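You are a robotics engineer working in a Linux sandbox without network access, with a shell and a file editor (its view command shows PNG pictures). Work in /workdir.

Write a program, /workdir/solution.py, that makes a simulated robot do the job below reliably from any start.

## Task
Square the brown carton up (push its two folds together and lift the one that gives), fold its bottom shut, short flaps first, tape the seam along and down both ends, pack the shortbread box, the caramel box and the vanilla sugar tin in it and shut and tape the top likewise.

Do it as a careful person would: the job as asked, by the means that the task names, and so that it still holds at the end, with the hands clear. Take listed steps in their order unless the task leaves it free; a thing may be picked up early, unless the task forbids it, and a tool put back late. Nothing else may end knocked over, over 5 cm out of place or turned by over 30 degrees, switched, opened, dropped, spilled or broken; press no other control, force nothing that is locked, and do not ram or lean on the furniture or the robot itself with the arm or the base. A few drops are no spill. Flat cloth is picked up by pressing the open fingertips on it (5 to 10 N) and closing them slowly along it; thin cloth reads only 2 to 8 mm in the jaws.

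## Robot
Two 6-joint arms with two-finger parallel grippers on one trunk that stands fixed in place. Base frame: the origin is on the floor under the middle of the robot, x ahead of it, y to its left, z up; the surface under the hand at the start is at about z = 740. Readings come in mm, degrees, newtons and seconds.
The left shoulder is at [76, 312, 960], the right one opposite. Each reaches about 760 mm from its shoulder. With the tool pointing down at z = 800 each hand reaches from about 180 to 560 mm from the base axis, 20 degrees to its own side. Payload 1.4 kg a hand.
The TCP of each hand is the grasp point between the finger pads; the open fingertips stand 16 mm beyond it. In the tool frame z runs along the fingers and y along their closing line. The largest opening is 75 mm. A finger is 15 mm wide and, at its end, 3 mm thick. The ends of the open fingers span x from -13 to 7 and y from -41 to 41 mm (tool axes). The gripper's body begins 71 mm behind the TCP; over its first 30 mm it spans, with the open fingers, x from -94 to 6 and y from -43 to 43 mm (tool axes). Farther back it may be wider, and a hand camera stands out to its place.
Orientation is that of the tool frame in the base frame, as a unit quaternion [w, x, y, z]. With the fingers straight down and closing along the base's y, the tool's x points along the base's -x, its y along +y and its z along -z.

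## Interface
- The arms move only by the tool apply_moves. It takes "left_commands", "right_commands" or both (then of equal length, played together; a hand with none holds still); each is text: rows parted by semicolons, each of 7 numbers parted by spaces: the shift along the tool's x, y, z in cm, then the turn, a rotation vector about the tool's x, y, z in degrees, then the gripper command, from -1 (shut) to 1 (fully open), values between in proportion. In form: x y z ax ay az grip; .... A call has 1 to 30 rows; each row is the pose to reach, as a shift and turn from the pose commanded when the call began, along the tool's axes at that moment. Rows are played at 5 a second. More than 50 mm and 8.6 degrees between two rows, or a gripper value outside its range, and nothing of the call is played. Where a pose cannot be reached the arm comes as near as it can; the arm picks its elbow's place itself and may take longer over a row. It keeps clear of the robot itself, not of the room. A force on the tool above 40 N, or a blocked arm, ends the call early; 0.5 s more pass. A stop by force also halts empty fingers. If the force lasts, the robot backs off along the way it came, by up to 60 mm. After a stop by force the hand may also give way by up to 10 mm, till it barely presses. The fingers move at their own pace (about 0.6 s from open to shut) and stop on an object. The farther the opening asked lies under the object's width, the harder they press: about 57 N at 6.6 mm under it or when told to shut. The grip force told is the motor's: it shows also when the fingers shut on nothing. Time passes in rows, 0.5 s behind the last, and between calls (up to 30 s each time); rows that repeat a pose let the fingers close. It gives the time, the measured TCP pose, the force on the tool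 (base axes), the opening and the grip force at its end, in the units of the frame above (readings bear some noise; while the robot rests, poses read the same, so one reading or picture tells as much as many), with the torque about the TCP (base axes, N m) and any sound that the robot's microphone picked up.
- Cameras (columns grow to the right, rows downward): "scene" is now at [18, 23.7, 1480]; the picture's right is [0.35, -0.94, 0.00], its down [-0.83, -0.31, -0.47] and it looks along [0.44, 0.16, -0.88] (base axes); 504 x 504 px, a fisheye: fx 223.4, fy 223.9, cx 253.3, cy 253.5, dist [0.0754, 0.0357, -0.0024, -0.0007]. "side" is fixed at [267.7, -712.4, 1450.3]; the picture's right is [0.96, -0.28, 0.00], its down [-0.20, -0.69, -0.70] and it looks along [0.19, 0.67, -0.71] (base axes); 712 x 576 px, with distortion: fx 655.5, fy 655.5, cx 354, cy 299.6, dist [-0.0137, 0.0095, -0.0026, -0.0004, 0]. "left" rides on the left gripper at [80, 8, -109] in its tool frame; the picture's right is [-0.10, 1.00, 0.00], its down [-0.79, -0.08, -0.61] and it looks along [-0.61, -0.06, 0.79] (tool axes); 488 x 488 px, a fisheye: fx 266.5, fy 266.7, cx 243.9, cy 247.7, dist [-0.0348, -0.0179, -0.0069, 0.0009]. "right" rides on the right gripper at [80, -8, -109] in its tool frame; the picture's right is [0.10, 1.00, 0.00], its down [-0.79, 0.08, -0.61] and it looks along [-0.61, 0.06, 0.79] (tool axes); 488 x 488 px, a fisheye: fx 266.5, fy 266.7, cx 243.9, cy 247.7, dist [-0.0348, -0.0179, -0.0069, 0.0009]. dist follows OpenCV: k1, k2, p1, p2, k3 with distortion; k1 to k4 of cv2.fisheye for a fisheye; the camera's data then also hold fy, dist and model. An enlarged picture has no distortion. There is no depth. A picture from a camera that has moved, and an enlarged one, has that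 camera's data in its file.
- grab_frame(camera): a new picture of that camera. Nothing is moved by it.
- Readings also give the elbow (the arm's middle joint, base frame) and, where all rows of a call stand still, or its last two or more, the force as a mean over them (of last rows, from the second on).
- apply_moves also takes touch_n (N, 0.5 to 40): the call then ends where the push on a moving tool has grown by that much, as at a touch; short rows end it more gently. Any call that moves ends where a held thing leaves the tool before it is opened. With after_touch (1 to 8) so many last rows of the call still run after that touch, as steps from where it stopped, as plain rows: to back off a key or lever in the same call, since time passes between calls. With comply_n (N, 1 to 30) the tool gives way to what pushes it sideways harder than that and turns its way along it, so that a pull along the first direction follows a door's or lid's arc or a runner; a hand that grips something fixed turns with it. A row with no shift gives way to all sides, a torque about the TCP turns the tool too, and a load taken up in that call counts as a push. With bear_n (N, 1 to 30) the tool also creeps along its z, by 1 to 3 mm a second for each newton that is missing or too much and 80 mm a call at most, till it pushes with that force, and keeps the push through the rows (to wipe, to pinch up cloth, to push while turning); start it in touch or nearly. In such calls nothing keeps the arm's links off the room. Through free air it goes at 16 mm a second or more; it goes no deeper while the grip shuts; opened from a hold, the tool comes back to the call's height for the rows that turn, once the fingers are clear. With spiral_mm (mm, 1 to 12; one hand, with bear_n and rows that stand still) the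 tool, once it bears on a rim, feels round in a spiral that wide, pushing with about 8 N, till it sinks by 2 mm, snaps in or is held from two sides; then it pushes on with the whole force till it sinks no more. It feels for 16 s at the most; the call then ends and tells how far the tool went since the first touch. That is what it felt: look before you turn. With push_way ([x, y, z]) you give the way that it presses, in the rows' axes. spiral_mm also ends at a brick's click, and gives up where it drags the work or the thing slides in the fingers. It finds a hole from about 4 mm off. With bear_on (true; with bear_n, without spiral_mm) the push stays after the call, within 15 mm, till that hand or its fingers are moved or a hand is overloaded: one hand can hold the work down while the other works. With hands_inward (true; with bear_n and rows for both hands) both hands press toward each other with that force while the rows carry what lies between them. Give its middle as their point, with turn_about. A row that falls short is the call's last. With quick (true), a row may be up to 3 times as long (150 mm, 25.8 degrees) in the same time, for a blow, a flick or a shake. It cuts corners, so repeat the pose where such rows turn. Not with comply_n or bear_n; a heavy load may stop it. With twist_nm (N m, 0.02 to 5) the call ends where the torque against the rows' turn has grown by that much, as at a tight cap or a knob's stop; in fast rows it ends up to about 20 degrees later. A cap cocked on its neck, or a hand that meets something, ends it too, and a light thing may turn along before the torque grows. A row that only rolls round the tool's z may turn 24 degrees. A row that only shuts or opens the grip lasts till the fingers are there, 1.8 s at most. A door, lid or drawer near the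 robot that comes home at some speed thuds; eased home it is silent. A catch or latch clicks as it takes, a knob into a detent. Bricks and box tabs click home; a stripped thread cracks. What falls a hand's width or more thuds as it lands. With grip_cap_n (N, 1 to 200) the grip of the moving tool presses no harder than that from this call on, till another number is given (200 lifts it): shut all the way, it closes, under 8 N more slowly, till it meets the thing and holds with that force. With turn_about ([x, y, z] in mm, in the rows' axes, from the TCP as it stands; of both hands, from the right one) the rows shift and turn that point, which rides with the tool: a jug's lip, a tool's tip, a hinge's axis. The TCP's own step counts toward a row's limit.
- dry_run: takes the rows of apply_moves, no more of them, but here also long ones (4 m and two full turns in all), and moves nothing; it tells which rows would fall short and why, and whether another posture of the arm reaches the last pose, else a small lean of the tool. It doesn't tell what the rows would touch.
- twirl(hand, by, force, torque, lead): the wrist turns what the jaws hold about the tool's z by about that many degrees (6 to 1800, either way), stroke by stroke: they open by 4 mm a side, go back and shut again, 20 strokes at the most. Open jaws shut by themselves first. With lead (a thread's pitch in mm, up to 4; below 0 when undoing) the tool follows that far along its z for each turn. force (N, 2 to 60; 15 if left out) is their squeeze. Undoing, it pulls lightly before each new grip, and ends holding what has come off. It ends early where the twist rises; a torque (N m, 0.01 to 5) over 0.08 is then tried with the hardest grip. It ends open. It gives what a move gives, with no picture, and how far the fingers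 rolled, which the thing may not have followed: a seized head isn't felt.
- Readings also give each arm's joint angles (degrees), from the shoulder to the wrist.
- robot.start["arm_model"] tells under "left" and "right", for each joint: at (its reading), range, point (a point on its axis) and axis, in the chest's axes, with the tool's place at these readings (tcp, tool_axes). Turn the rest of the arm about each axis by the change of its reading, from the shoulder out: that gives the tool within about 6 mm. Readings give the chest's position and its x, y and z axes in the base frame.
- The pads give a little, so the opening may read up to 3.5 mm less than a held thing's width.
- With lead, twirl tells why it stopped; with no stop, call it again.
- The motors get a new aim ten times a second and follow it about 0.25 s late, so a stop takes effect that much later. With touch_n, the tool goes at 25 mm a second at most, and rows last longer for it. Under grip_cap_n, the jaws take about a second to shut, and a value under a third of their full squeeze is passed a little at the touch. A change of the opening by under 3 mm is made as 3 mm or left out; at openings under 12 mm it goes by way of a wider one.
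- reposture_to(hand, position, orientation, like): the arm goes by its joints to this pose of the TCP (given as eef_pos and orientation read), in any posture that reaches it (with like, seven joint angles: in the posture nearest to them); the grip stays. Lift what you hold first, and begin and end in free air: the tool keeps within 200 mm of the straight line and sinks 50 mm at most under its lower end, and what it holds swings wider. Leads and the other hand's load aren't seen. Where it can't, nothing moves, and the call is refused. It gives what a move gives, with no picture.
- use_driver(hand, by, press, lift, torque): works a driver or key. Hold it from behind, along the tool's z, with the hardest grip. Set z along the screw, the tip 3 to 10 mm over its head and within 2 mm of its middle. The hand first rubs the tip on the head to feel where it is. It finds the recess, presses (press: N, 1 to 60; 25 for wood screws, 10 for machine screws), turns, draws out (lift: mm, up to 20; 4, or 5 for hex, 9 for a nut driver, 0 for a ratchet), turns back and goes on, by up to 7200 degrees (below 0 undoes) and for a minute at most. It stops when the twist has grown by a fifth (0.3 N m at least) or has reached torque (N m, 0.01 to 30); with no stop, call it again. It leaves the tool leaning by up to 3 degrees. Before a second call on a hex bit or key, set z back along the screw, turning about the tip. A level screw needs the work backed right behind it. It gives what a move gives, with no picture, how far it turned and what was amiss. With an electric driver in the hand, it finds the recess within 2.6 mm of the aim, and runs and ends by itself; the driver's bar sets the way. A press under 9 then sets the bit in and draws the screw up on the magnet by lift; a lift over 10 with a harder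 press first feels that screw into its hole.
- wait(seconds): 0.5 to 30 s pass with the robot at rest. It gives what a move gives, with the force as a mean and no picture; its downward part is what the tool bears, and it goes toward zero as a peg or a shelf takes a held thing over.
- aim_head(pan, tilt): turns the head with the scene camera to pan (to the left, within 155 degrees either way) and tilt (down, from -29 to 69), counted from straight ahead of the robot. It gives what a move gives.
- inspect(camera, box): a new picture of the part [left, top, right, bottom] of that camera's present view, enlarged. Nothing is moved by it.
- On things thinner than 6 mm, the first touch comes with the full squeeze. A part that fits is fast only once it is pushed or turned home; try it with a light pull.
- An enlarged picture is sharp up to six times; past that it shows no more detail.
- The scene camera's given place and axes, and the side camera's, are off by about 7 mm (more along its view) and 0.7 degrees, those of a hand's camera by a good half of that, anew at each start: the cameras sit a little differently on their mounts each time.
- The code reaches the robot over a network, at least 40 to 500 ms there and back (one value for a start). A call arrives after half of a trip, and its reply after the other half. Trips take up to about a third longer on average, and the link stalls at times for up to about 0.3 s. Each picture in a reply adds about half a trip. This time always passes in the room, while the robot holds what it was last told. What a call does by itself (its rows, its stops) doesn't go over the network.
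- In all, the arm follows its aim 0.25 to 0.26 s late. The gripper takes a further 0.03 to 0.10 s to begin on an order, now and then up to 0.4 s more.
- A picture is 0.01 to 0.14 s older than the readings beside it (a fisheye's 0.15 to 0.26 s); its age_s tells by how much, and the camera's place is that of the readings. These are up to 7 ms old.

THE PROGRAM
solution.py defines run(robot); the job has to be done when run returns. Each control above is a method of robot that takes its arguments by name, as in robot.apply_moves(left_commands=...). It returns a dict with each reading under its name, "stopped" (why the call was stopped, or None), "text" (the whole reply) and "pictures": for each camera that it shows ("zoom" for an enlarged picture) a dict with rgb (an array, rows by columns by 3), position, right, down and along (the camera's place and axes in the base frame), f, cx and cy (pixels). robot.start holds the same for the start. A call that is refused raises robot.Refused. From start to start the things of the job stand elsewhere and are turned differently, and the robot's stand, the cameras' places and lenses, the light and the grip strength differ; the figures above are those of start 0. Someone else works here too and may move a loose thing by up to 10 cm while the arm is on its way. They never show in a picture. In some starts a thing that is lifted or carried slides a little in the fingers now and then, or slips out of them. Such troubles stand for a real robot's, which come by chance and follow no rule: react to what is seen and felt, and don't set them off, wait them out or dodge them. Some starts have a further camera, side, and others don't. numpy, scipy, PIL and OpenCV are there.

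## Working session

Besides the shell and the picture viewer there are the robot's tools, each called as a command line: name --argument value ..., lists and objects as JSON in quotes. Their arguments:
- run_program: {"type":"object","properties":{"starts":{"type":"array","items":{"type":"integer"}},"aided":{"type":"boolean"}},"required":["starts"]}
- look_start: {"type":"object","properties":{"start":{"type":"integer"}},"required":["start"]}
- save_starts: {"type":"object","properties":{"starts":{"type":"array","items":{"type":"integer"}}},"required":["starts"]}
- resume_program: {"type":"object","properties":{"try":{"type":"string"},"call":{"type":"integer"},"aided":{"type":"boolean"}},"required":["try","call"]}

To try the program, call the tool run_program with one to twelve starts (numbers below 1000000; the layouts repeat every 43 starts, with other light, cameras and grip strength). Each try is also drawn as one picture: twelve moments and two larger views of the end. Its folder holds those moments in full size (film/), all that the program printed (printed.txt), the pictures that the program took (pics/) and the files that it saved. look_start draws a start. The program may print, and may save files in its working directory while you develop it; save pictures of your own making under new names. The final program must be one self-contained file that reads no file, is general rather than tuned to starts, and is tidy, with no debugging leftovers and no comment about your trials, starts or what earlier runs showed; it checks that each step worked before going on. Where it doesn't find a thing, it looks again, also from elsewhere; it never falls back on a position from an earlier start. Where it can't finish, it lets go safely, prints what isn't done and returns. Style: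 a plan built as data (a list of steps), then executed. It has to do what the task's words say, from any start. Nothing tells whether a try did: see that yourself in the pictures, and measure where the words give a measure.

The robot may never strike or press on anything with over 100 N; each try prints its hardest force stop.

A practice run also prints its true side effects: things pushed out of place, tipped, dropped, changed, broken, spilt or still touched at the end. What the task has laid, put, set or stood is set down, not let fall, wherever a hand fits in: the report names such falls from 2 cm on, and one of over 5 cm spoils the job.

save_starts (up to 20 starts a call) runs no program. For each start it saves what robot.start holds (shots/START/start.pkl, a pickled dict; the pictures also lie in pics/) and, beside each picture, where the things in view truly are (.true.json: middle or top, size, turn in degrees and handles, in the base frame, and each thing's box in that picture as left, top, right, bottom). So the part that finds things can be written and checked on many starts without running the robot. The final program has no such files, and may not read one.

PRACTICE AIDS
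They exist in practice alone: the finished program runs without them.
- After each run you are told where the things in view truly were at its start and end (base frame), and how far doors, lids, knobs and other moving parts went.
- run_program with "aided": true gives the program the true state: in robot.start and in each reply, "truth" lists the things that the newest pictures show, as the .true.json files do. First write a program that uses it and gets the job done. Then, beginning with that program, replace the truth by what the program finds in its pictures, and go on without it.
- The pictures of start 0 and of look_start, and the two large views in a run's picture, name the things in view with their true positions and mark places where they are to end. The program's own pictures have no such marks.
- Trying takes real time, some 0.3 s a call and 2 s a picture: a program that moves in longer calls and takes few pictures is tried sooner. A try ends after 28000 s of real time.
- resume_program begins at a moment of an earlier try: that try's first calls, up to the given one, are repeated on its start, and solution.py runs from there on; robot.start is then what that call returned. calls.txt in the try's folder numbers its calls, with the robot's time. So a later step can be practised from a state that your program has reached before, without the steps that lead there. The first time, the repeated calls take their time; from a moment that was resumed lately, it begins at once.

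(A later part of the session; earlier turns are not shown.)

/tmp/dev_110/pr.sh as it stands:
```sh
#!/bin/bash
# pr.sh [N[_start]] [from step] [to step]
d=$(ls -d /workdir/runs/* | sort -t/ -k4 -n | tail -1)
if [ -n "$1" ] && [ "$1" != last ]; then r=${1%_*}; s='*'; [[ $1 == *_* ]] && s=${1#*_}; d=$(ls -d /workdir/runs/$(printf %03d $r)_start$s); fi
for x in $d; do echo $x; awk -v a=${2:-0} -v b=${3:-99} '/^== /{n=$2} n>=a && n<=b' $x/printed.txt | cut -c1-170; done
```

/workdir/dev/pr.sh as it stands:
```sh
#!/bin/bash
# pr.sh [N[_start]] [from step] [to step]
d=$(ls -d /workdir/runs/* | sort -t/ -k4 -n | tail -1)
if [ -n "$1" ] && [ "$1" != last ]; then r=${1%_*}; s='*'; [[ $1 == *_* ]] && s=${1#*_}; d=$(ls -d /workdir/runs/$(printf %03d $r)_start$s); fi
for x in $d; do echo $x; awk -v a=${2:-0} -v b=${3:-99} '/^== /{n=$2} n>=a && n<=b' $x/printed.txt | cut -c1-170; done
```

run_program --starts '[2,14,9,13]' --aided true

```text
start 2: the program ran to its end; ended at 1263 s after 470 calls; force stops 0; side effects: none; picture: runs/111_start2/film.png
truly, at the start (base frame, mm): brown carton middle [352.0, -149.0, 742.0], turned -92.0 degrees; shortbread box middle [535.0, 68.0, 769.0], turned 85.0 degrees; brown carton inside top [307.0, -147.0, 818.0], turned -92.0 degrees; caramel box middle [430.0, 73.0, 766.0], turned 90.0 degrees; vanilla sugar tin middle [325.0, 89.0, 768.0], turned 94.0 degrees; brown carton left bottom flap middle [268.0, -110.0, 748.0], turned to 0.0 degrees (shut 90.0, open 0.0); brown carton front bottom flap middle [263.0, -145.0, 742.0], turned to 0.0 degrees (shut 90.0, open 0.0); brown carton left wall middle [353.0, -114.0, 748.0], turned to 2.0 degrees (shut 90.0, open 0.0); brown carton back bottom flap middle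 [257.0, -295.0, 751.0], turned to 0.0 degrees (shut 90.0, open 0.0); brown carton back wall middle [345.0, -299.0, 751.0], turned to 178.0 degrees (shut 90.0, open 0.0); brown carton left top flap middle [438.0, -117.0, 748.0], turned to 0.0 degrees (shut 90.0, open 0.0); brown carton front top flap middle [441.0, -153.0, 742.0], turned to 0.0 degrees (shut 90.0, open 0.0); brown carton back top flap middle [434.0, -302.0, 751.0], turned to 0.0 degrees (shut 90.0, open 0.0); sweets board middle [430.0, 73.0, 744.0], turned 90.0 degrees; red tape gun middle [343.0, -512.0, 778.0], turned 4.0 degrees
truly, at the end (base frame, mm): brown carton middle [414.0, -225.0, 866.0], turned -43.0 degrees; shortbread box middle [535.0, 68.0, 769.0], turned 85.0 degrees; brown carton inside top [466.0, -169.0, 911.0], turned -43.0 degrees; caramel box middle [430.0, 73.0, 766.0], turned 90.0 degrees; vanilla sugar tin middle [325.0, 89.0, 768.0], turned 94.0 degrees; red tape gun middle [341.0, -512.0, 778.0], turned 14.0 degrees; tape board middle [355.0, -514.0, 744.0], turned -91.0 degrees; brown carton front bottom flap middle [440.0, -197.0, 917.0], turned to 90.2 degrees (shut 90.0, open 0.0)
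truly, parts that move: brown carton left bottom flap turns from 90 (shut) to 0 (open) degrees: 0 at the start, 0 to 150.7 on the way, 90.6 at the end; brown carton front bottom flap turns from 90 (shut) to 0 (open) degrees: 0 at the start, -1.5 to 90.3 on the way, 90.2 at the end; brown carton left wall turns from 90 (shut) to 0 (open) degrees: 2 at the start, 2 to 130.8 on the way, 87.4 at the end; brown carton back bottom flap turns from 90 (shut) to 0 (open) degrees: 0 at the start, -40 to 90.4 on the way, 89.9 at the end; brown carton back wall turns from 90 (shut) to 0 (open) degrees: 178 at the start, 49.2 to 178 on the way, 92.6 at the end; brown carton left top flap turns from 90 (shut) to 0 (open) degrees: 0 at the start, 0 to 0 on the way, 0 at the end; brown carton front top flap turns from 90 (shut) to 0 (open) degrees: 0 at the start, -4.7 to 14.3 on the way, -1 at the end; brown carton back top flap turns from 90 (shut) to 0 (open) degrees: 0 at the start, -2.7 to 8.1 on the way, 1.2 at the end
20 90) sc 0.36 (retry 0.27) sk90  err (-34.9 59.0 -44.1)
  see carton (366 -120 90) sc 0.34 sk90  err (-102.9 50.0 -47.4)
   orange [0.5, 0.65, 0.6]
== 13 stand it on its bottom [0] call 408 t 1096 cpu 64
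   flaps (-2, -20, -12, 12) 90
== 14 pack the shortbread box [0] call 408 t 1096 cpu 64
  goods short [np.float64(0.69)] (532 67 769 86) (535 68 769 85)
  plan relaying ('-99', None)
  plan packing_place [475.0 -190.0 844.0 | x -0.36 0.93 0.00]
  plan pulling ('13', ('right', 1, (1, 0, -0.0)))
  see carton (370 -121 90) sc 0.38 sk90  err (-98.8 49.3 -47.4)
TROUBLE the flap is not between the fingers @ ['pack', 'shift', 'slide', 'carry']
 <> c(414 -225 866) y-43 t90 bb=90 fb=90 lb=91 rb=90 lw=87 
  see carton (366 -121 90) sc 0.31 sk90  err (-102.6 49.3 -47.4)
== 14 pack the shortbread box [1] call 423 t 1137 cpu 77
  goods short [np.float64(0.71)] (532 67 769 86) (535 68 769 85)
  plan relaying ('-99', None)
  plan packing_place [475.0 -190.0 844.0 | x -0.36 0.93 0.00]
  plan pulling ('13', ('right', 1, (1, 0, -0.0)))
  see carton (369 -121 90) sc 0.39 sk90  err (-99.9 49.3 -47.1)
TROUBLE the flap is not between the fingers @ ['pack', 'shift', 'slide', 'carry']
 <> c(414 -225 866) y-43 t90 bb=90 fb=90 lb=91 rb=90 lw=87 
  see carton (368 -121 90) sc 0.31 sk90  err (-101.1 49.3 -47.4)
== 14 pack the shortbread box [2] call 438 t 1178 cpu 90
  goods short [np.float64(0.72)] (532 67 769 86) (535 68 769 85)
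  plan relaying ('-99', None)
  plan packing_place [475.0 -190.0 844.0 | x -0.36 0.93 0.00]
  plan pulling ('13', ('right', 1, (1, 0, -0.0)))
  see carton (368 -121 90) sc 0.38 sk90  err (-101.1 49.3 -47.4)
TROUBLE the flap is not between the fingers @ ['pack', 'shift', 'slide', 'carry']
 <> c(414 -225 866) y-43 t90 bb=90 fb=90 lb=91 rb=90 lw=87 
  see carton (367 -121 90) sc 0.31 sk90  err (-102.1 49.3 -47.4)
== 14 pack the shortbread box [3] call 453 t 1219 cpu 103
  goods short [np.float64(0.69)] (532 67 769 86) (535 68 769 85)
  plan relaying ('-99', None)
  plan packing_place [475.0 -190.0 844.0 | x -0.36 0.93 0.00]
  plan pulling ('13', ('right', 1, (1, 0, -0.0)))
  see carton (382 -121 90) sc 0.38 sk90  err (-87.2 49.3 -47.1)
  plan pulling ('13', ('right', 1, (1, 0, -0.0)))
  see carton (383 -121 90) sc 0.38 sk90  err (-85.9 49.3 -47.4)
TROUBLE the flap is not between the fingers @ ['pack', 'shift', 'slide', 'carry']
 <> c(414 -225 866) y-43 t90 bb=90 fb=90 lb=91 rb=90 lw=87 
  see carton (367 -121 90) sc 0.31 sk90  err (-102.3 49.3 -47.4)
GAVE UP

start 14: the program ran to its end; ended at 1459 s after 574 calls; force stops 0; side effects: none; picture: runs/111_start14/film.png
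truly, at the start (base frame, mm): brown carton middle [395.0, -8.0, 742.0], turned -102.0 degrees; shortbread box middle [574.0, 362.0, 769.0], turned 119.0 degrees; brown carton inside top [352.0, 1.0, 818.0], turned -102.0 degrees; caramel box middle [483.0, 309.0, 766.0], turned 123.0 degrees; vanilla sugar tin middle [387.0, 264.0, 768.0], turned 127.0 degrees; brown carton back bottom flap middle [277.0, -137.0, 751.0], turned to 0.0 degrees (shut 90.0, open 0.0); brown carton front bottom flap middle [308.0, 10.0, 742.0], turned to 0.0 degrees (shut 90.0, open 0.0); brown carton left bottom flap middle [320.0, 44.0, 748.0], turned to 0.0 degrees (shut 90.0, open 0.0); brown carton back wall middle [364.0, -155.0, 751.0], turned to 178.0 degrees (shut 90.0, open 0.0); brown carton left wall middle [403.0, 26.0, 748.0], turned to 2.0 degrees (shut 90.0, open 0.0); brown carton back top flap middle [451.0, -173.0, 751.0], turned to 0.0 degrees (shut 90.0, open 0.0); sweets board middle [483.0, 309.0, 744.0], turned 123.0 degrees; brown carton front top flap middle [482.0, -27.0, 742.0], turned to 0.0 degrees (shut 90.0, open 0.0); brown carton left top flap middle [486.0, 8.0, 748.0], turned to 0.0 degrees (shut 90.0, open 0.0); red tape gun middle [395.0, -393.0, 778.0], turned 1.0 degrees; tape board middle [407.0, -396.0, 744.0], turned -94.0 degrees
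truly, at the end (base frame, mm): brown carton middle [527.0, -113.0, 895.0], turned -80.0 degrees; shortbread box middle [303.0, 104.0, 760.0], turned 59.0 degrees; caramel box middle [483.0, 309.0, 766.0], turned 123.0 degrees; vanilla sugar tin middle [387.0, 264.0, 768.0], turned 127.0 degrees; red tape gun middle [362.0, -433.0, 778.0], turned 31.0 degrees; tape board middle [407.0, -396.0, 744.0], turned -94.0 degrees
truly, parts that move: brown carton back bottom flap turns from 90 (shut) to 0 (open) degrees: 0 at the start, -37.9 to 90.4 on the way, 89.7 at the end; brown carton front bottom flap turns from 90 (shut) to 0 (open) degrees: 0 at the start, -1.5 to 90.4 on the way, 90.2 at the end; brown carton left bottom flap turns from 90 (shut) to 0 (open) degrees: 0 at the start, 0 to 152.6 on the way, 91.1 at the end; brown carton back wall turns from 90 (shut) to 0 (open) degrees: 178 at the start, 46.2 to 178 on the way, 92.6 at the end; brown carton left wall turns from 90 (shut) to 0 (open) degrees: 2 at the start, 2 to 133.8 on the way, 87.4 at the end; brown carton back top flap turns from 90 (shut) to 0 (open) degrees: 0 at the start, -7.1 to 5.8 on the way, 1.3 at the end; brown carton front top flap turns from 90 (shut) to 0 (open) degrees: 0 at the start, -3.3 to 7.1 on the way, 1.6 at the end; brown carton left top flap turns from 90 (shut) to 0 (open) degrees: 0 at the start, 0 to 1.3 on the way, 1.2 at the end
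ocked; the commanded pose is now the measured one @ ['pack', 'release', 'go', 'move']
 <> c(516 -117 896) y-78 t179 bb=90 fb=90 lb=91 rb=92 ft=3 lw=88 
down    R(325 15 764) F(-0 1 4) o54.0
  see carton (471 -127 102) sc 0.37 sk90  err (-47.4 -6.5 0.2)
== 14 pack the shortbread box [1] call 496 t 1274 cpu 77
  goods short [np.float64(0.8)] (325 18 760 60) (326 18 760 60)
  plan relaying ('10', ([340.0 30.0 760.0 | x 0.50 0.87 0.00], -1))
   refind 0.68 top 0.87 (327 18 60) (326 18 760 60)
picked  R(324 15 788) F(-0 1 -2) o54.0
  see carton (471 -124 102) sc 0.34 sk90  err (-48.0 -3.8 -0.0)
   !stop 511 stopped in row 16 (right hand): the arm was blocked; the commanded pos
        L(200 559 984) F(0 0 -0) R(468 -112 912) F(-0 -1 5) o54.0 <> c(518 -116 896) y-78 t179 bb=90 fb=90 lb=91 rb=91 ft=4 lw=87 
TROUBLE a move was stopped: stopped in row 16 (right hand): the arm was blocked; the commanded pose is now the measured one @ ['pack', 'release', 'go', 'move']
 <> c(518 -116 896) y-78 t179 bb=90 fb=90 lb=91 rb=91 ft=4 lw=87 
down    R(323 14 764) F(0 1 4) o54.0
  see carton (474 -126 102) sc 0.37 sk90  err (-47.3 -6.8 0.4)
== 14 pack the shortbread box [2] call 527 t 1350 cpu 79
  goods short [np.float64(0.8)] (323 20 760 59) (324 20 760 60)
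  plan relaying ('9', ([340.0 30.0 760.0 | x 0.50 0.87 0.00], -1))
   refind 0.68 top 0.88 (326 19 59) (324 20 760 60)
picked  R(322 15 789) F(-0 0 -2) o54.0
  see carton (473 -123 102) sc 0.35 sk90  err (-48.1 -4.1 0.4)
   !stop 542 stopped in row 17 (right hand): the arm was blocked; the commanded pos
        L(199 558 985) F(0 -1 -0) R(470 -104 908) F(-1 -1 5) o54.0 <> c(524 -114 896) y-80 t179 bb=90 fb=90 lb=91 rb=91 ft=3 lw=87 
TROUBLE a move was stopped: stopped in row 17 (right hand): the arm was blocked; the commanded pose is now the measured one @ ['pack', 'release', 'go', 'move']
 <> c(524 -114 896) y-80 t179 bb=90 fb=90 lb=91 rb=91 ft=3 lw=87 
down    R(325 13 763) F(0 0 4) o54.0
  see carton (479 -121 100) sc 0.36 sk90  err (-49.3 -4.5 -0.2)
== 14 pack the shortbread box [3] call 558 t 1427 cpu 80
  goods short [np.float64(0.81)] (326 18 760 59) (327 18 760 60)
  plan relaying ('8', ([310.0 15.0 760.0 | x 0.77 0.64 0.00], 1))
   refind 0.13 top 0.08 (329 38 60) (303 104 760 59)
TROUBLE the shortbread box is not where it was @ ['pack', 'pick', 'hover', '<lambda>', 'refind_goods']
 <> c(527 -113 895) y-80 t180 bb=90 fb=90 lb=91 rb=91 lw=87 
  see carton (479 -121 100) sc 0.37 sk90  err (-49.3 -4.5 -0.2)
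GAVE UP

start 9: the program ran to its end; ended at 536 s after 226 calls; force stops 0; side effects: none; picture: runs/111_start9/film.png
truly, at the start (base frame, mm): brown carton middle [302.0, -102.0, 742.0], turned -77.0 degrees; shortbread box middle [515.0, 267.0, 769.0], turned 124.0 degrees; brown carton inside top [259.0, -112.0, 818.0], turned -77.0 degrees; caramel box middle [429.0, 205.0, 766.0], turned 128.0 degrees; vanilla sugar tin middle [337.0, 152.0, 768.0], turned 133.0 degrees; brown carton left wall middle [294.0, -68.0, 748.0], turned to 2.0 degrees (shut 90.0, open 0.0); brown carton left top flap middle [377.0, -48.0, 748.0], turned to 0.0 degrees (shut 90.0, open 0.0); brown carton front top flap middle [389.0, -81.0, 742.0], turned to 0.0 degrees (shut 90.0, open 0.0); sweets board middle [429.0, 205.0, 744.0], turned 128.0 degrees; brown carton left bottom flap middle [212.0, -87.0, 748.0], turned to 0.0 degrees (shut 90.0, open 0.0); brown carton front bottom flap middle [216.0, -122.0, 742.0], turned to 0.0 degrees (shut 90.0, open 0.0); brown carton back wall middle [337.0, -248.0, 751.0], turned to 178.0 degrees (shut 90.0, open 0.0); brown carton back top flap middle [423.0, -227.0, 751.0], turned to 0.0 degrees (shut 90.0, open 0.0); brown carton back bottom flap middle [250.0, -268.0, 751.0], turned to 0.0 degrees (shut 90.0, open 0.0); brown carton right wall middle [345.0, -282.0, 744.0], turned to 2.0 degrees (shut 90.0, open 0.0); brown carton right top flap middle [427.0, -262.0, 744.0], turned to -0.0 degrees (shut 90.0, open 0.0)
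truly, at the end (base frame, mm): brown carton middle [307.0, -102.0, 742.0], turned -97.0 degrees; shortbread box middle [515.0, 267.0, 769.0], turned 124.0 degrees; brown carton inside top [263.0, -97.0, 818.0], turned -97.0 degrees; caramel box middle [429.0, 205.0, 766.0], turned 128.0 degrees; vanilla sugar tin middle [337.0, 152.0, 768.0], turned 133.0 degrees; red tape gun middle [414.0, -553.0, 778.0], turned -7.0 degrees; tape board middle [425.0, -557.0, 744.0], turned -102.0 degrees; brown carton right bottom flap middle [207.0, -221.0, 816.0], turned to 1.1 degrees (shut 90.0, open 0.0); brown carton right wall middle [291.0, -232.0, 816.0], turned to 74.9 degrees (shut 90.0, open 0.0); brown carton right top flap middle [376.0, -242.0, 816.0], turned to 1.2 degrees (shut 90.0, open 0.0); brown carton back bottom flap middle [216.0, -130.0, 902.0], turned to -17.0 degrees (shut 90.0, open 0.0); brown carton back wall middle [303.0, -141.0, 890.0], turned to 105.1 degrees (shut 90.0, open 0.0)
truly, parts that move: brown carton left wall turns from 90 (shut) to 0 (open) degrees: 2 at the start, 2 to 133.4 on the way, 74.9 at the end; brown carton left top flap turns from 90 (shut) to 0 (open) degrees: 0 at the start, -0.3 to 1.4 on the way, -0.3 at the end; brown carton front top flap turns from 90 (shut) to 0 (open) degrees: 0 at the start, 0 to 9.4 on the way, 1.2 at the end; brown carton left bottom flap turns from 90 (shut) to 0 (open) degrees: 0 at the start, 0 to 0 on the way, 0 at the end; brown carton front bottom flap turns from 90 (shut) to 0 (open) degrees: 0 at the start, 0 to 0.8 on the way, 0.8 at the end; brown carton back wall turns from 90 (shut) to 0 (open) degrees: 178 at the start, 46.6 to 178 on the way, 105.1 at the end; brown carton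 back top flap turns from 90 (shut) to 0 (open) degrees: 0 at the start, 0 to 3.1 on the way, 1.6 at the end; brown carton back bottom flap turns from 90 (shut) to 0 (open) degrees: 0 at the start, -41 to 0 on the way, -17 at the end
 not found @ ['stand_up', 'find_carton', '_f', 'find']
 <> c(368 -158 855) y-103 t66 bb=-19 ft=2 lw=71 
  see carton (486 -241 76) sc 0.29 (retry 0.22) sk86  err (58.8 -43.5 -1.1)
== 4 stand it bottom up [1] call 160 t 366 cpu 47
   flaps (14, 6, 0, 14) 86
== 5 fold the bottom's left short flap [0] call 160 t 366 cpu 47
  plan folding ('7', ('right', 15, 0, 22))
  plan folding ('13', ('right', 30, -15, 22))
TROUBLE the carton was not found @ ['fold', 'approach', 'find_carton', '_f', 'find']
 <> c(362 -135 854) y-104 t65 bb=-19 ft=3 lw=73 
TROUBLE in recover the carton was not found
== 5 fold the bottom's left short flap [1] call 179 t 408 cpu 50
  plan folding ('7', ('right', 15, 0, 22))
  plan folding ('13', ('right', 30, -15, 22))
  see carton (503 -206 44) sc 0.26 (retry 0.16) sk86  err (85.2 -54.5 -31.5)
  plan folding ('15', ('right', -165, 0, 22))
  see carton (468 -151 63) sc 0.28 (retry 0.21) sk86  err (49.6 -0.1 -12.6)
  plan folding ('15', ('right', -165, 0, 22))
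  see carton (466 -150 63) sc 0.29 (retry 0.21) sk86  err (48.4 0.5 -12.8)
folded  R(481 -105 853) F(-1 -0 1) <> c(307 -102 743) y-97 t1 bb=-17 bt=3 lw=75 
  see carton (601 -175 87) sc 0.26 (retry 0.16) sk86  err (296.2 -54.1 4.7)
   rest (-12, 6, 0, 14) 86
 <> c(307 -102 742) y-97 t0 bb=-17 lw=75 
  plan folding ('-12', ('right', 165, -15, 22))
  plan sealing_place [360.0 -230.0 916.5 | x -0.64 0.77 0.00]
  plan pulling ('-50', ('right', 1, (1, 0, -0.0)))
TROUBLE the carton is out of reach @ ['fold', 'shift', 'slide', 'approach', 'plan']
 <> c(307 -102 742) y-97 t0 bb=-17 lw=75 
  see carton (632 -95 97) sc 0.29 (retry 0.24) sk86  err (327.3 25.6 14.5)
== 5 fold the bottom's left short flap [2] call 214 t 509 cpu 63
  plan folding ('-24', ('right', 165, -30, 17))
  plan sealing_place [360.0 -230.0 916.5 | x -0.64 0.77 0.00]
  plan pulling ('-50', ('right', 1, (1, 0, -0.0)))
TROUBLE the carton is out of reach @ ['fold', 'shift', 'slide', 'approach', 'plan']
 <> c(307 -102 742) y-97 t0 bb=-17 lw=75 
  see carton (632 -96 98) sc 0.29 sk86  err (327.3 25.0 14.7)
== 5 fold the bottom's left short flap [3] call 220 t 523 cpu 67
  plan folding ('-24', ('right', 165, -30, 17))
  plan sealing_place [360.0 -230.0 916.5 | x -0.64 0.77 0.00]
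  plan pulling ('-50', ('right', 1, (1, 0, -0.0)))
TROUBLE the carton is out of reach @ ['fold', 'shift', 'slide', 'approach', 'plan']
 <> c(307 -102 742) y-97 t0 bb=-17 lw=75 
  see carton (633 -95 97) sc 0.29 (retry 0.28) sk86  err (327.9 25.6 14.5)
GAVE UP

start 13: the program ran to its end; ended at 2018 s after 712 calls; force stops 1, the hardest at 40 N; side effects: none; picture: runs/111_start13/film.png
truly, at the start (base frame, mm): brown carton middle [491.0, -152.0, 742.0], turned -84.0 degrees; shortbread box middle [628.0, 208.0, 769.0], turned 116.0 degrees; brown carton inside top [447.0, -157.0, 818.0], turned -84.0 degrees; caramel box middle [535.0, 159.0, 766.0], turned 121.0 degrees; vanilla sugar tin middle [437.0, 118.0, 768.0], turned 125.0 degrees; brown carton left bottom flap middle [403.0, -126.0, 748.0], turned to 0.0 degrees (shut 90.0, open 0.0); brown carton front bottom flap middle [403.0, -161.0, 742.0], turned to 0.0 degrees (shut 90.0, open 0.0); brown carton left wall middle [488.0, -117.0, 748.0], turned to 2.0 degrees (shut 90.0, open 0.0); brown carton back bottom flap middle [418.0, -310.0, 751.0], turned to 0.0 degrees (shut 90.0, open 0.0); brown carton right bottom flap middle [425.0, -345.0, 744.0], turned to -0.0 degrees (shut 90.0, open 0.0); brown carton back wall middle [506.0, -301.0, 751.0], turned to 178.0 degrees (shut 90.0, open 0.0); brown carton left top flap middle [572.0, -109.0, 748.0], turned to 0.0 degrees (shut 90.0, open 0.0); brown carton front top flap middle [580.0, -143.0, 742.0], turned to 0.0 degrees (shut 90.0, open 0.0); brown carton right wall middle [510.0, -337.0, 744.0], turned to 2.0 degrees (shut 90.0, open 0.0)
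truly, at the end (base frame, mm): brown carton middle [521.0, -111.0, 792.0], turned -49.0 degrees; shortbread box middle [434.0, -190.0, 767.0], turned 131.0 degrees; brown carton inside top [463.0, -161.0, 748.0], turned -49.0 degrees; caramel box middle [490.0, -143.0, 765.0], turned 133.0 degrees; vanilla sugar tin middle [449.0, -171.0, 806.0], turned 42.0 degrees; red tape gun middle [501.0, -521.0, 778.0], turned 9.0 degrees; tape board middle [514.0, -519.0, 744.0], turned -87.0 degrees
truly, parts that move: brown carton left bottom flap turns from 90 (shut) to 0 (open) degrees: 0 at the start, 0 to 153.2 on the way, 89.7 at the end; brown carton front bottom flap turns from 90 (shut) to 0 (open) degrees: 0 at the start, -1.5 to 90.5 on the way, 90 at the end; brown carton left wall turns from 90 (shut) to 0 (open) degrees: 2 at the start, 2 to 133.3 on the way, 89.6 at the end; brown carton back bottom flap turns from 90 (shut) to 0 (open) degrees: 0 at the start, -18.3 to 90.4 on the way, 90 at the end; brown carton right bottom flap turns from 90 (shut) to 0 (open) degrees: -0 at the start, -0 to 152 on the way, 89.7 at the end; brown carton back wall turns from 90 (shut) to 0 (open) degrees: 178 at the start, 46.7 to 178 on the way, 90.4 at the end; brown carton left top flap turns from 90 (shut) to 0 (open) degrees: 0 at the start, 0 to 132.3 on the way, 90 at the end; brown carton front top flap turns from 90 (shut) to 0 (open) degrees: 0 at the start, -17.7 to 90.3 on the way, 90.3 at the end
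.0)
  see carton (462 -158 131) sc 0.40 sk90  err (-1.4 3.6 0.0)
  plan taping ('12', (15, (50, 0), (180, 60, -55)))
  plan folding ('15', ('right', 60, 15, 22))
  plan folding ('15', ('right', 60, 15, 22))
  see carton (462 -158 131) sc 0.36 sk90  err (-0.7 3.6 0.0)
folded  R(463 -108 842) F(1 1 13) <> c(521 -111 792) y-49 t90 bb=90 fb=90 lb=90 rb=90 bt=59 ft=90 lt=90 rt=90 lw=90 
  see carton (460 -156 131) sc 0.49 sk90  err (-2.6 5.6 0.3)
   rest (85, 52, 85, 54) 90
 <> c(521 -111 792) y-49 t90 bb=90 fb=90 lb=90 rb=90 bt=53 ft=53 lt=87 rt=87 lw=90 
== 23 tape the top along and down both ends [0] call 639 t 1813 cpu 86
  plan taping ('12', (15, (50, 0), (180, 60, -55)))
  plan taping ('12', (15, (50, 0), (180, 60, -55)))
  see tape gun (469 -538 31) sc 0.75  err (-2.4 2.9 -0.3)
  plan parking ('15', ([468.6 -538.1 778.0 | x 0.86 0.51 0.00],))
  see tape gun (471 -542 31) sc 0.71  err (-0.5 -1.2 -0.3)
  plan taping ('12', (15, (50, 0), (180, 60, -55)))
  see carton (466 -161 131) sc 0.42 sk90  err (2.8 0.1 0.3)
  plan taping ('12', (15, (50, 0), (180, 60, -55)))
  see carton (466 -161 131) sc 0.45 sk90  err (2.8 0.1 0.3)
hold    L(410 -100 845) F(-1 1 14) o24.8
 <> c(521 -111 792) y-49 t90 bb=90 fb=90 lb=90 rb=90 bt=90 ft=90 lt=90 rt=90 lw=90 
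   at (83 2 1)
    grip 0.79 moved (2 2)
   ! 661 heard: rip, snap, rip, rip
   roll (-123, -5, 105, 5, 0) rsrr roller(-119 3 -11) slant 106 F(-6 -0 -5)
   roll (-55, 16, 80, 1, 7) rr roller(-48 1 14) slant 81 F(-1 0 4)
    grip 0.78 moved (0 0)
   roll (95, 16, 38, 1, 7) rrrrrrr roller(96 2 13) slant 39 F(-2 1 3)
    grip 0.82 moved (0 0)
   roll (123, 6, 38, 0, 2)  roller(127 5 -6) slant 39 F(-1 2 -3)
   roll (123, -8, 38, -7, 0) r roller(120 3 -6) slant 37 F(7 0 -2)
   ! 676 heard: rip, snap, rip
   roll (123, -58, 38, -7, 1) rsr roller(120 7 -59) slant 37 F(7 1 -2)
   ! 677 heard: rip, rip, snap
   roll (123, -58, 57, -5, 0) rrs roller(122 -5 -51) slant 56 F(6 -0 -3)
   roll (160, 40, 55, 0, 0)  roller(157 -1 39) slant 54 F(-0 0 -6)
    grip 0.79 moved (1 0)
  see carton (466 -161 131) sc 0.43 sk90  err (2.8 0.1 0.3)
   orange [0.35, 0.64, 0.32]
   orange [0.49, 1.26, 0.47]
   orange [0.18, 0.92, 0.16]
== 24 put the tape gun back [0] call 695 t 1985 cpu 90
  see tape gun (468 -539 31) sc 0.74  err (-1.6 3.3 0.3)
  see tape gun (473 -536 29) sc 0.67  err (2.7 5.9 -1.3)
    grip 0.22 moved (14 9)
  see tape gun (499 -516 9) sc 0.72  err (-1.6 4.9 0.5)
== 25 take the hands clear [0] call 712 t 2017 cpu 91
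FINISHED
```

```bash
cd /workdir/dev; cat > q.sh <<'EOF'
#!/bin/bash
# q.sh run from to : compact log
/workdir/dev/pr.sh $1 $2 $3 | tail -n +2 | grep -v "^   sq\|plant\|${X:-zzzz}" | awk '{ if ($0!=prev) print; prev=$0 }' | sed 's/ sk90 / /; s/bb=90 fb=90 lb=9. rb=9. //; s/np.float64//g; s/ cpu.*//' | cut -c1-${W:-140}
EOF
chmod +x q.sh; X="plan folding" ./q.sh 111_13 5 22 | grep -v "see carton.*err (.\?[0-3]\.. .\?[0-3]\.. " | grep -v "refind\|picked\|grip 0\|goods \|relaying\|roll (" | head -150
```

```text
== 5 fold the bottom's left short flap [0] call 136 t 329
folded  R(411 -93 875) F(-0 0 4) <> c(376 -197 866) y-52 t90 bb=-4 lb=135 lw=87 
   rest (74, 0, 2, -4) 84.0
 <> c(368 -183 866) y-52 t90 bb=-4 lb=74 lw=87 
== 6 fold the bottom's right short flap [0] call 145 t 356
folded  R(481 -184 893) F(2 -2 8) <> c(360 -171 866) y-52 t90 bb=-5 lb=85 rb=128 lw=88 
   rest (74, 0, 74, -4) 87.0
 <> c(359 -170 866) y-52 t90 bb=-5 lb=74 rb=70 lw=87 
== 7 pinch the bottom's left short flap level [0] call 154 t 386
  plan crimping ('10', ('right', 1, 20, 15))
level   R(342 -53 913) F(-0 1 2) <> c(359 -170 866) y-52 t90 bb=-5 lb=97 rb=70 lw=87 
deep    R(341 -55 882) F(0 0 3) o56.2 <> c(352 -165 866) y-54 t90 bb=-5 lb=131 rb=70 lw=87 
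   d 34 gf 3        R(339 -57 879) F(-0 -0 3) o34.6 <> c(350 -164 866) y-54 t90 bb=-5 lb=141 rb=70 lw=87 
   !stop 160 stopped in row 3 (right hand): the held thing left the tool; the comma
        L(290 390 984) F(0 -0 0) o29.5 R(339 -56 878) F(-1 0 2) o23.0 <> c(353 -167 866) y-54 t90 bb=-5 lb=153 rb=70 lw=87 
   ! 160 stopped in row 3 (right hand): the held thing left the tool; the commanded pose is now the measured one
   d 38 gf 4        R(339 -56 878) F(-1 0 2) o23.0 <> c(353 -167 866) y-54 t90 bb=-5 lb=153 rb=70 lw=87 
   d 38 gf 4        R(338 -56 879) F(-1 -1 0) o22.7 <> c(354 -167 866) y-54 t90 bb=-5 lb=153 rb=70 lw=87 
   rest (106, 0, 74, -4) 87.0
 <> c(348 -157 866) y-56 t90 bb=-5 lb=106 rb=70 lw=87 
== 8 pinch the bottom's right short flap level [0] call 167 t 426
  plan crimping ('10', ('right', -1, 20, 15))
level   R(458 -212 913) F(1 -0 3) <> c(347 -157 866) y-56 t90 bb=-5 lb=93 rb=95 lw=87 
deep    R(454 -210 880) F(-1 -0 2) o55.8 <> c(350 -164 866) y-55 t90 bb=-5 lb=93 rb=130 lw=87 
   !stop 172 stopped in row 2 (right hand): the held thing left the tool; the comma
        L(291 390 984) F(-0 0 -0) o29.5 R(454 -210 878) F(0 0 0) o37.4 <> c(349 -165 866) y-55 t90 bb=-5 lb=93 rb=138 lw=88 
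   ! 172 stopped in row 2 (right hand): the held thing left the tool; the commanded pose is now the measured one
   d 37 gf 3        R(454 -210 878) F(0 0 0) o37.4 <> c(349 -165 866) y-55 t90 bb=-5 lb=93 rb=138 lw=88 
   !stop 173 stopped in row 3 (right hand): the held thing left the tool; the comma
        L(291 390 984) F(-0 0 0) o29.5 R(454 -211 878) F(1 0 1) o23.0 <> c(345 -161 866) y-54 t90 bb=-5 lb=93 rb=152 lw=88 
   ! 173 stopped in row 3 (right hand): the held thing left the tool; the commanded pose is now the measured one
   d 38 gf 3        R(454 -211 878) F(1 0 1) o23.0 <> c(345 -161 866) y-54 t90 bb=-5 lb=93 rb=152 lw=88 
   d 38 gf 3        R(454 -211 878) F(0 0 -0) o23.0 <> c(345 -161 866) y-54 t90 bb=-5 lb=93 rb=152 lw=88 
   rest (106, 0, 97, -4) 87.0
 <> c(354 -174 866) y-51 t90 bb=-5 lb=93 rb=92 lw=88 
== 9 fold the bottom's near long flap [0] call 180 t 466
  plan taping ('10', (5, (50, 0), (0, 60, -55)))
folded  R(418 -182 916) F(-3 1 17) <> c(363 -167 866) y-52 t90 bb=-5 fb=90 lb=93 rb=92 bt=9 ft=-7 lw=89 
   rest (106, 52, 97, -4) 90
 <> c(370 -167 866) y-50 t90 bb=-5 fb=53 lb=93 rb=92 lw=88 
== 10 fold the bottom's far long flap [0] call 189 t 517
  plan taping ('12', (15, (50, 0), (180, 72, -55)))
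folded  R(431 -67 917) F(-0 0 14) <> c(363 -173 866) y-49 t90 bb=90 fb=57 lb=93 rb=92 ft=3 lw=88 
   rest (106, 52, 97, 54) 90
 <> c(361 -173 866) y-49 t90 bb=53 fb=53 lb=93 rb=92 lw=88 
== 11 tape the bottom along and down both ends [0] call 198 t 569
  plan taping ('11', (5, (50, 0), (0, 60, -55)))
  see tape gun (501 -513 9) sc 0.71  err (-0.7 4.4 -0.1)
  plan parking ('10', ([447.5 -524.6 778.0 | x 0.88 0.48 0.00],))
  see tape gun (506 -517 9) sc 0.76  err (4.2 0.3 0.2)
   !stop 206 stopped in row 4 (right hand): the held thing left the tool; the comma
        L(291 389 984) F(0 1 -0) o29.5 R(473 -549 813) F(0 -1 0) <> c(361 -173 866) y-49 t90 bb=53 fb=53 lb=93 rb=92 lw=88 
   ! 206 stopped in row 4 (right hand): the held thing left the tool; the commanded pose is now the measured one
TROUBLE a move was stopped: stopped in row 4 (right hand): the held thing left the tool; the commanded pose is now the measured one @ ['tape
 <> c(361 -173 866) y-49 t90 bb=53 fb=53 lb=93 rb=92 lw=88 
  see tape gun (499 -529 10) sc 0.80  err (-0.6 5.0 0.4)
== 11 tape the bottom along and down both ends [1] call 217 t 606
  plan taping ('11', (5, (50, 0), (0, 60, -55)))
  see tape gun (499 -529 10) sc 0.77  err (-0.6 5.0 0.2)
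  plan parking ('11', ([476.0 -540.8 778.0 | x 0.86 0.50 0.00],))
  see tape gun (506 -530 11) sc 0.75  err (6.2 4.3 0.7)
  see tape gun (467 -535 19) sc 0.73  err (-3.8 7.7 -11.2)
TROUBLE out of the right arm's reach @ ['tape', 'take_gun', 'hover', 'travel']
 <> c(361 -173 866) y-49 t90 bb=53 fb=53 lb=93 rb=92 lw=88 
== 11 tape the bottom along and down both ends [2] call 243 t 660
  plan taping ('11', (5, (50, 0), (0, 60, -55)))
  see tape gun (469 -539 30) sc 0.76  err (-1.8 3.6 -0.2)
  plan parking ('11', ([469.2 -539.4 778.0 | x 0.87 0.49 0.00],))
  see tape gun (472 -542 30) sc 0.73  err (0.9 0.8 0.3)
  plan taping ('11', (5, (50, 0), (0, 60, -55)))
hold    L(366 -62 919) F(-2 1 17) o24.8
 <> c(364 -171 866) y-48 t90 bt=2 lw=87 
   at (81 1 3)
   ! 278 heard: snap
   orange [0.35, 0.87, 0.36]
   orange [0.47, 1.23, 0.46]
   orange [-0.25, -0.04, 0.18]
== 12 roll it on to its side [0] call 297 t 821
  plan clamping ('-50', {'right': (0, 45, 30)})
  plan towing ('15', ('right', 0, 20))
   tow lag (-4 -8 -0)
tow     R(434 -141 919) F(0 2 8) o63.7 <> c(378 -188 866) y-44 t90 ft=5 lw=88 
   tow lag (-3 -5 0)
tow     R(433 -143 919) F(1 3 10) o63.7 <> c(377 -190 866) y-44 t90 ft=6 lw=88 
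   tow lag (0 1 0)
tow     R(430 -149 919) F(1 4 10) o63.7 <> c(374 -195 865) y-45 t90 ft=10 lw=88 
  plan clamping ('2', {'right': (-30, 35, 60), 'left': (0, 45, 15)})
  plan towing ('15', ('right', 0, 20))
   tow lag (-7 -6 -0)
tow     R(435 -139 920) F(-1 1 7) o63.7 <> c(378 -191 866) y-45 t90 bt=2 lw=88 
   tow lag (-7 -5 -0)
tow     R(435 -140 920) F(-2 2 9) o63.7 <> c(378 -191 866) y-45 t90 lw=88 
   tow lag (-5 -3 -0)
tow     R(433 -142 920) F(-1 3 7) o63.4 <> c(376 -192 866) y-45 t90 lw=88 
  plan clamping ('5', {'right': (0, 35, 75), 'left': (0, 45, 15)})
  plan towing ('15', ('right', 0, 20))
   tow lag (2 3 -0)
tow     R(408 -149 920) F(2 -2 10) o63.4 <> c(370 -194 866) y-46 t90 lw=88 
  see carton (423 -138 134) sc 0.43  err (-3.2 5.1 0.3)
  plan clamping ('8', {'right': (0, 35, 75), 'left': (0, 45, 0)})
  plan packing_place [490.0 -210.0 844.0 | x -0.64 0.77 0.00]
  plan rolling ('8', ([445.0 -170.0 740.0 | x 0.98 0.21 0.00], 65))
  plan clamping ('8', {'right': (0, 35, 75), 'left': (0, 45, 15)})
  see carton (422 -138 135) sc 0.42  err (-3.8 5.7 0.5)
  see carton (441 -168 14) sc 0.50 lying err (-35.3 -8.0 0.1)
== 13 stand it on its bottom [0] call 332 t 924
  plan packing_place [490.0 -210.0 844.0 | x -0.64 0.77 0.00]
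  plan raising ('5', ([490.0 -210.0 844.0 | x -0.64 0.77 0.00], 'right', (-1, -20, 8.0), 28, 0))
  see carton (439 -168 15) sc 0.45 lying err (-36.7 -8.0 0.6)
   flaps (0, 0, 4, -2) 90
== 14 pack the shortbread box [0] call 341 t 962
   picking 11 (-1, -30, 0, 0)
down    L(388 -59 806) F(-3 1 15) o54.0
 <> c(543 -169 792) y-50 t90 ft=-4 lw=88 
== 14 pack the shortbread box [1] call 370 t 1030
   picking 9 (-1, 0, -7, 0)
down    L(356 -0 767) F(1 0 6) o55.1
down    R(463 -244 772) F(2 -1 2) o54.0
   inside 0.25
== 15 pack the caramel box [0] call 405 t 1123
   picking 15 (-1, -15, 0, 0)
   !stop 415 stopped in row 4 (left hand): the held thing left the tool; the comman
        L(577 197 829) F(4 -0 -0) R(292 -390 984) F(1 0 -0) o65.9 <> c(537 -174 792) y-50 t90 ft=-4 lw=88 
   ! 415 stopped in row 4 (left hand): the held thing left the tool; the commanded pose is now the measured one
TROUBLE the left arm was stopped on its way @ ['pack', 'relay', 'set_down', 'travel']
 <> c(537 -174 792) y-50 t90 ft=-4 lw=88 
== 15 pack the caramel box [1] call 424 t 1161
   inside 0.00
   picking 15 (-1, -15, 0, 0)
down    L(367 -1 756) F(0 -0 4) o49.7
down    R(511 -205 763) F(-0 -0 3) o49.7
   inside 0.19
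== 16 pack the vanilla sugar tin [0] call 463 t 1258
   picking 15 (-1, 0, 0, 0)
down    L(345 1 758) F(-0 -1 3) o54.7
   !stop 486 stopped in row 10 (right hand): the held thing left the tool; the comm
        L(202 561 982) F(-0 0 0) R(436 12 1066) F(-2 -1 -2) o7.6 <> c(541 -169 792) y-50 t90 ft=-6 lw=88 
   ! 486 stopped in row 10 (right hand): the held thing left the tool; the commanded pose is now the measured one
TROUBLE the right arm was stopped on its way @ ['pack', 'approach', 'go_there', 'travel']
 <> c(541 -169 792) y-50 t90 ft=-6 lw=88 
== 16 pack the vanilla sugar tin [1] call 495 t 1330
   inside 0.00
   picking 15 (1, 0, 0, 0)
down    L(341 0 755) F(-0 1 3) o54.7
down    R(468 -233 808) F(-0 -0 6) o54.7
   inside 0.16
== 17 fold the top's left short flap [0] call 533 t 1418
folded  R(457 -160 810) F(-1 1 6) <> c(541 -169 792) y-50 t90 ft=-6 lt=124 lw=88 
   rest (74, 0, 4, -2) 90
 <> c(541 -169 792) y-50 t90 ft=-6 lt=69 lw=88 
```

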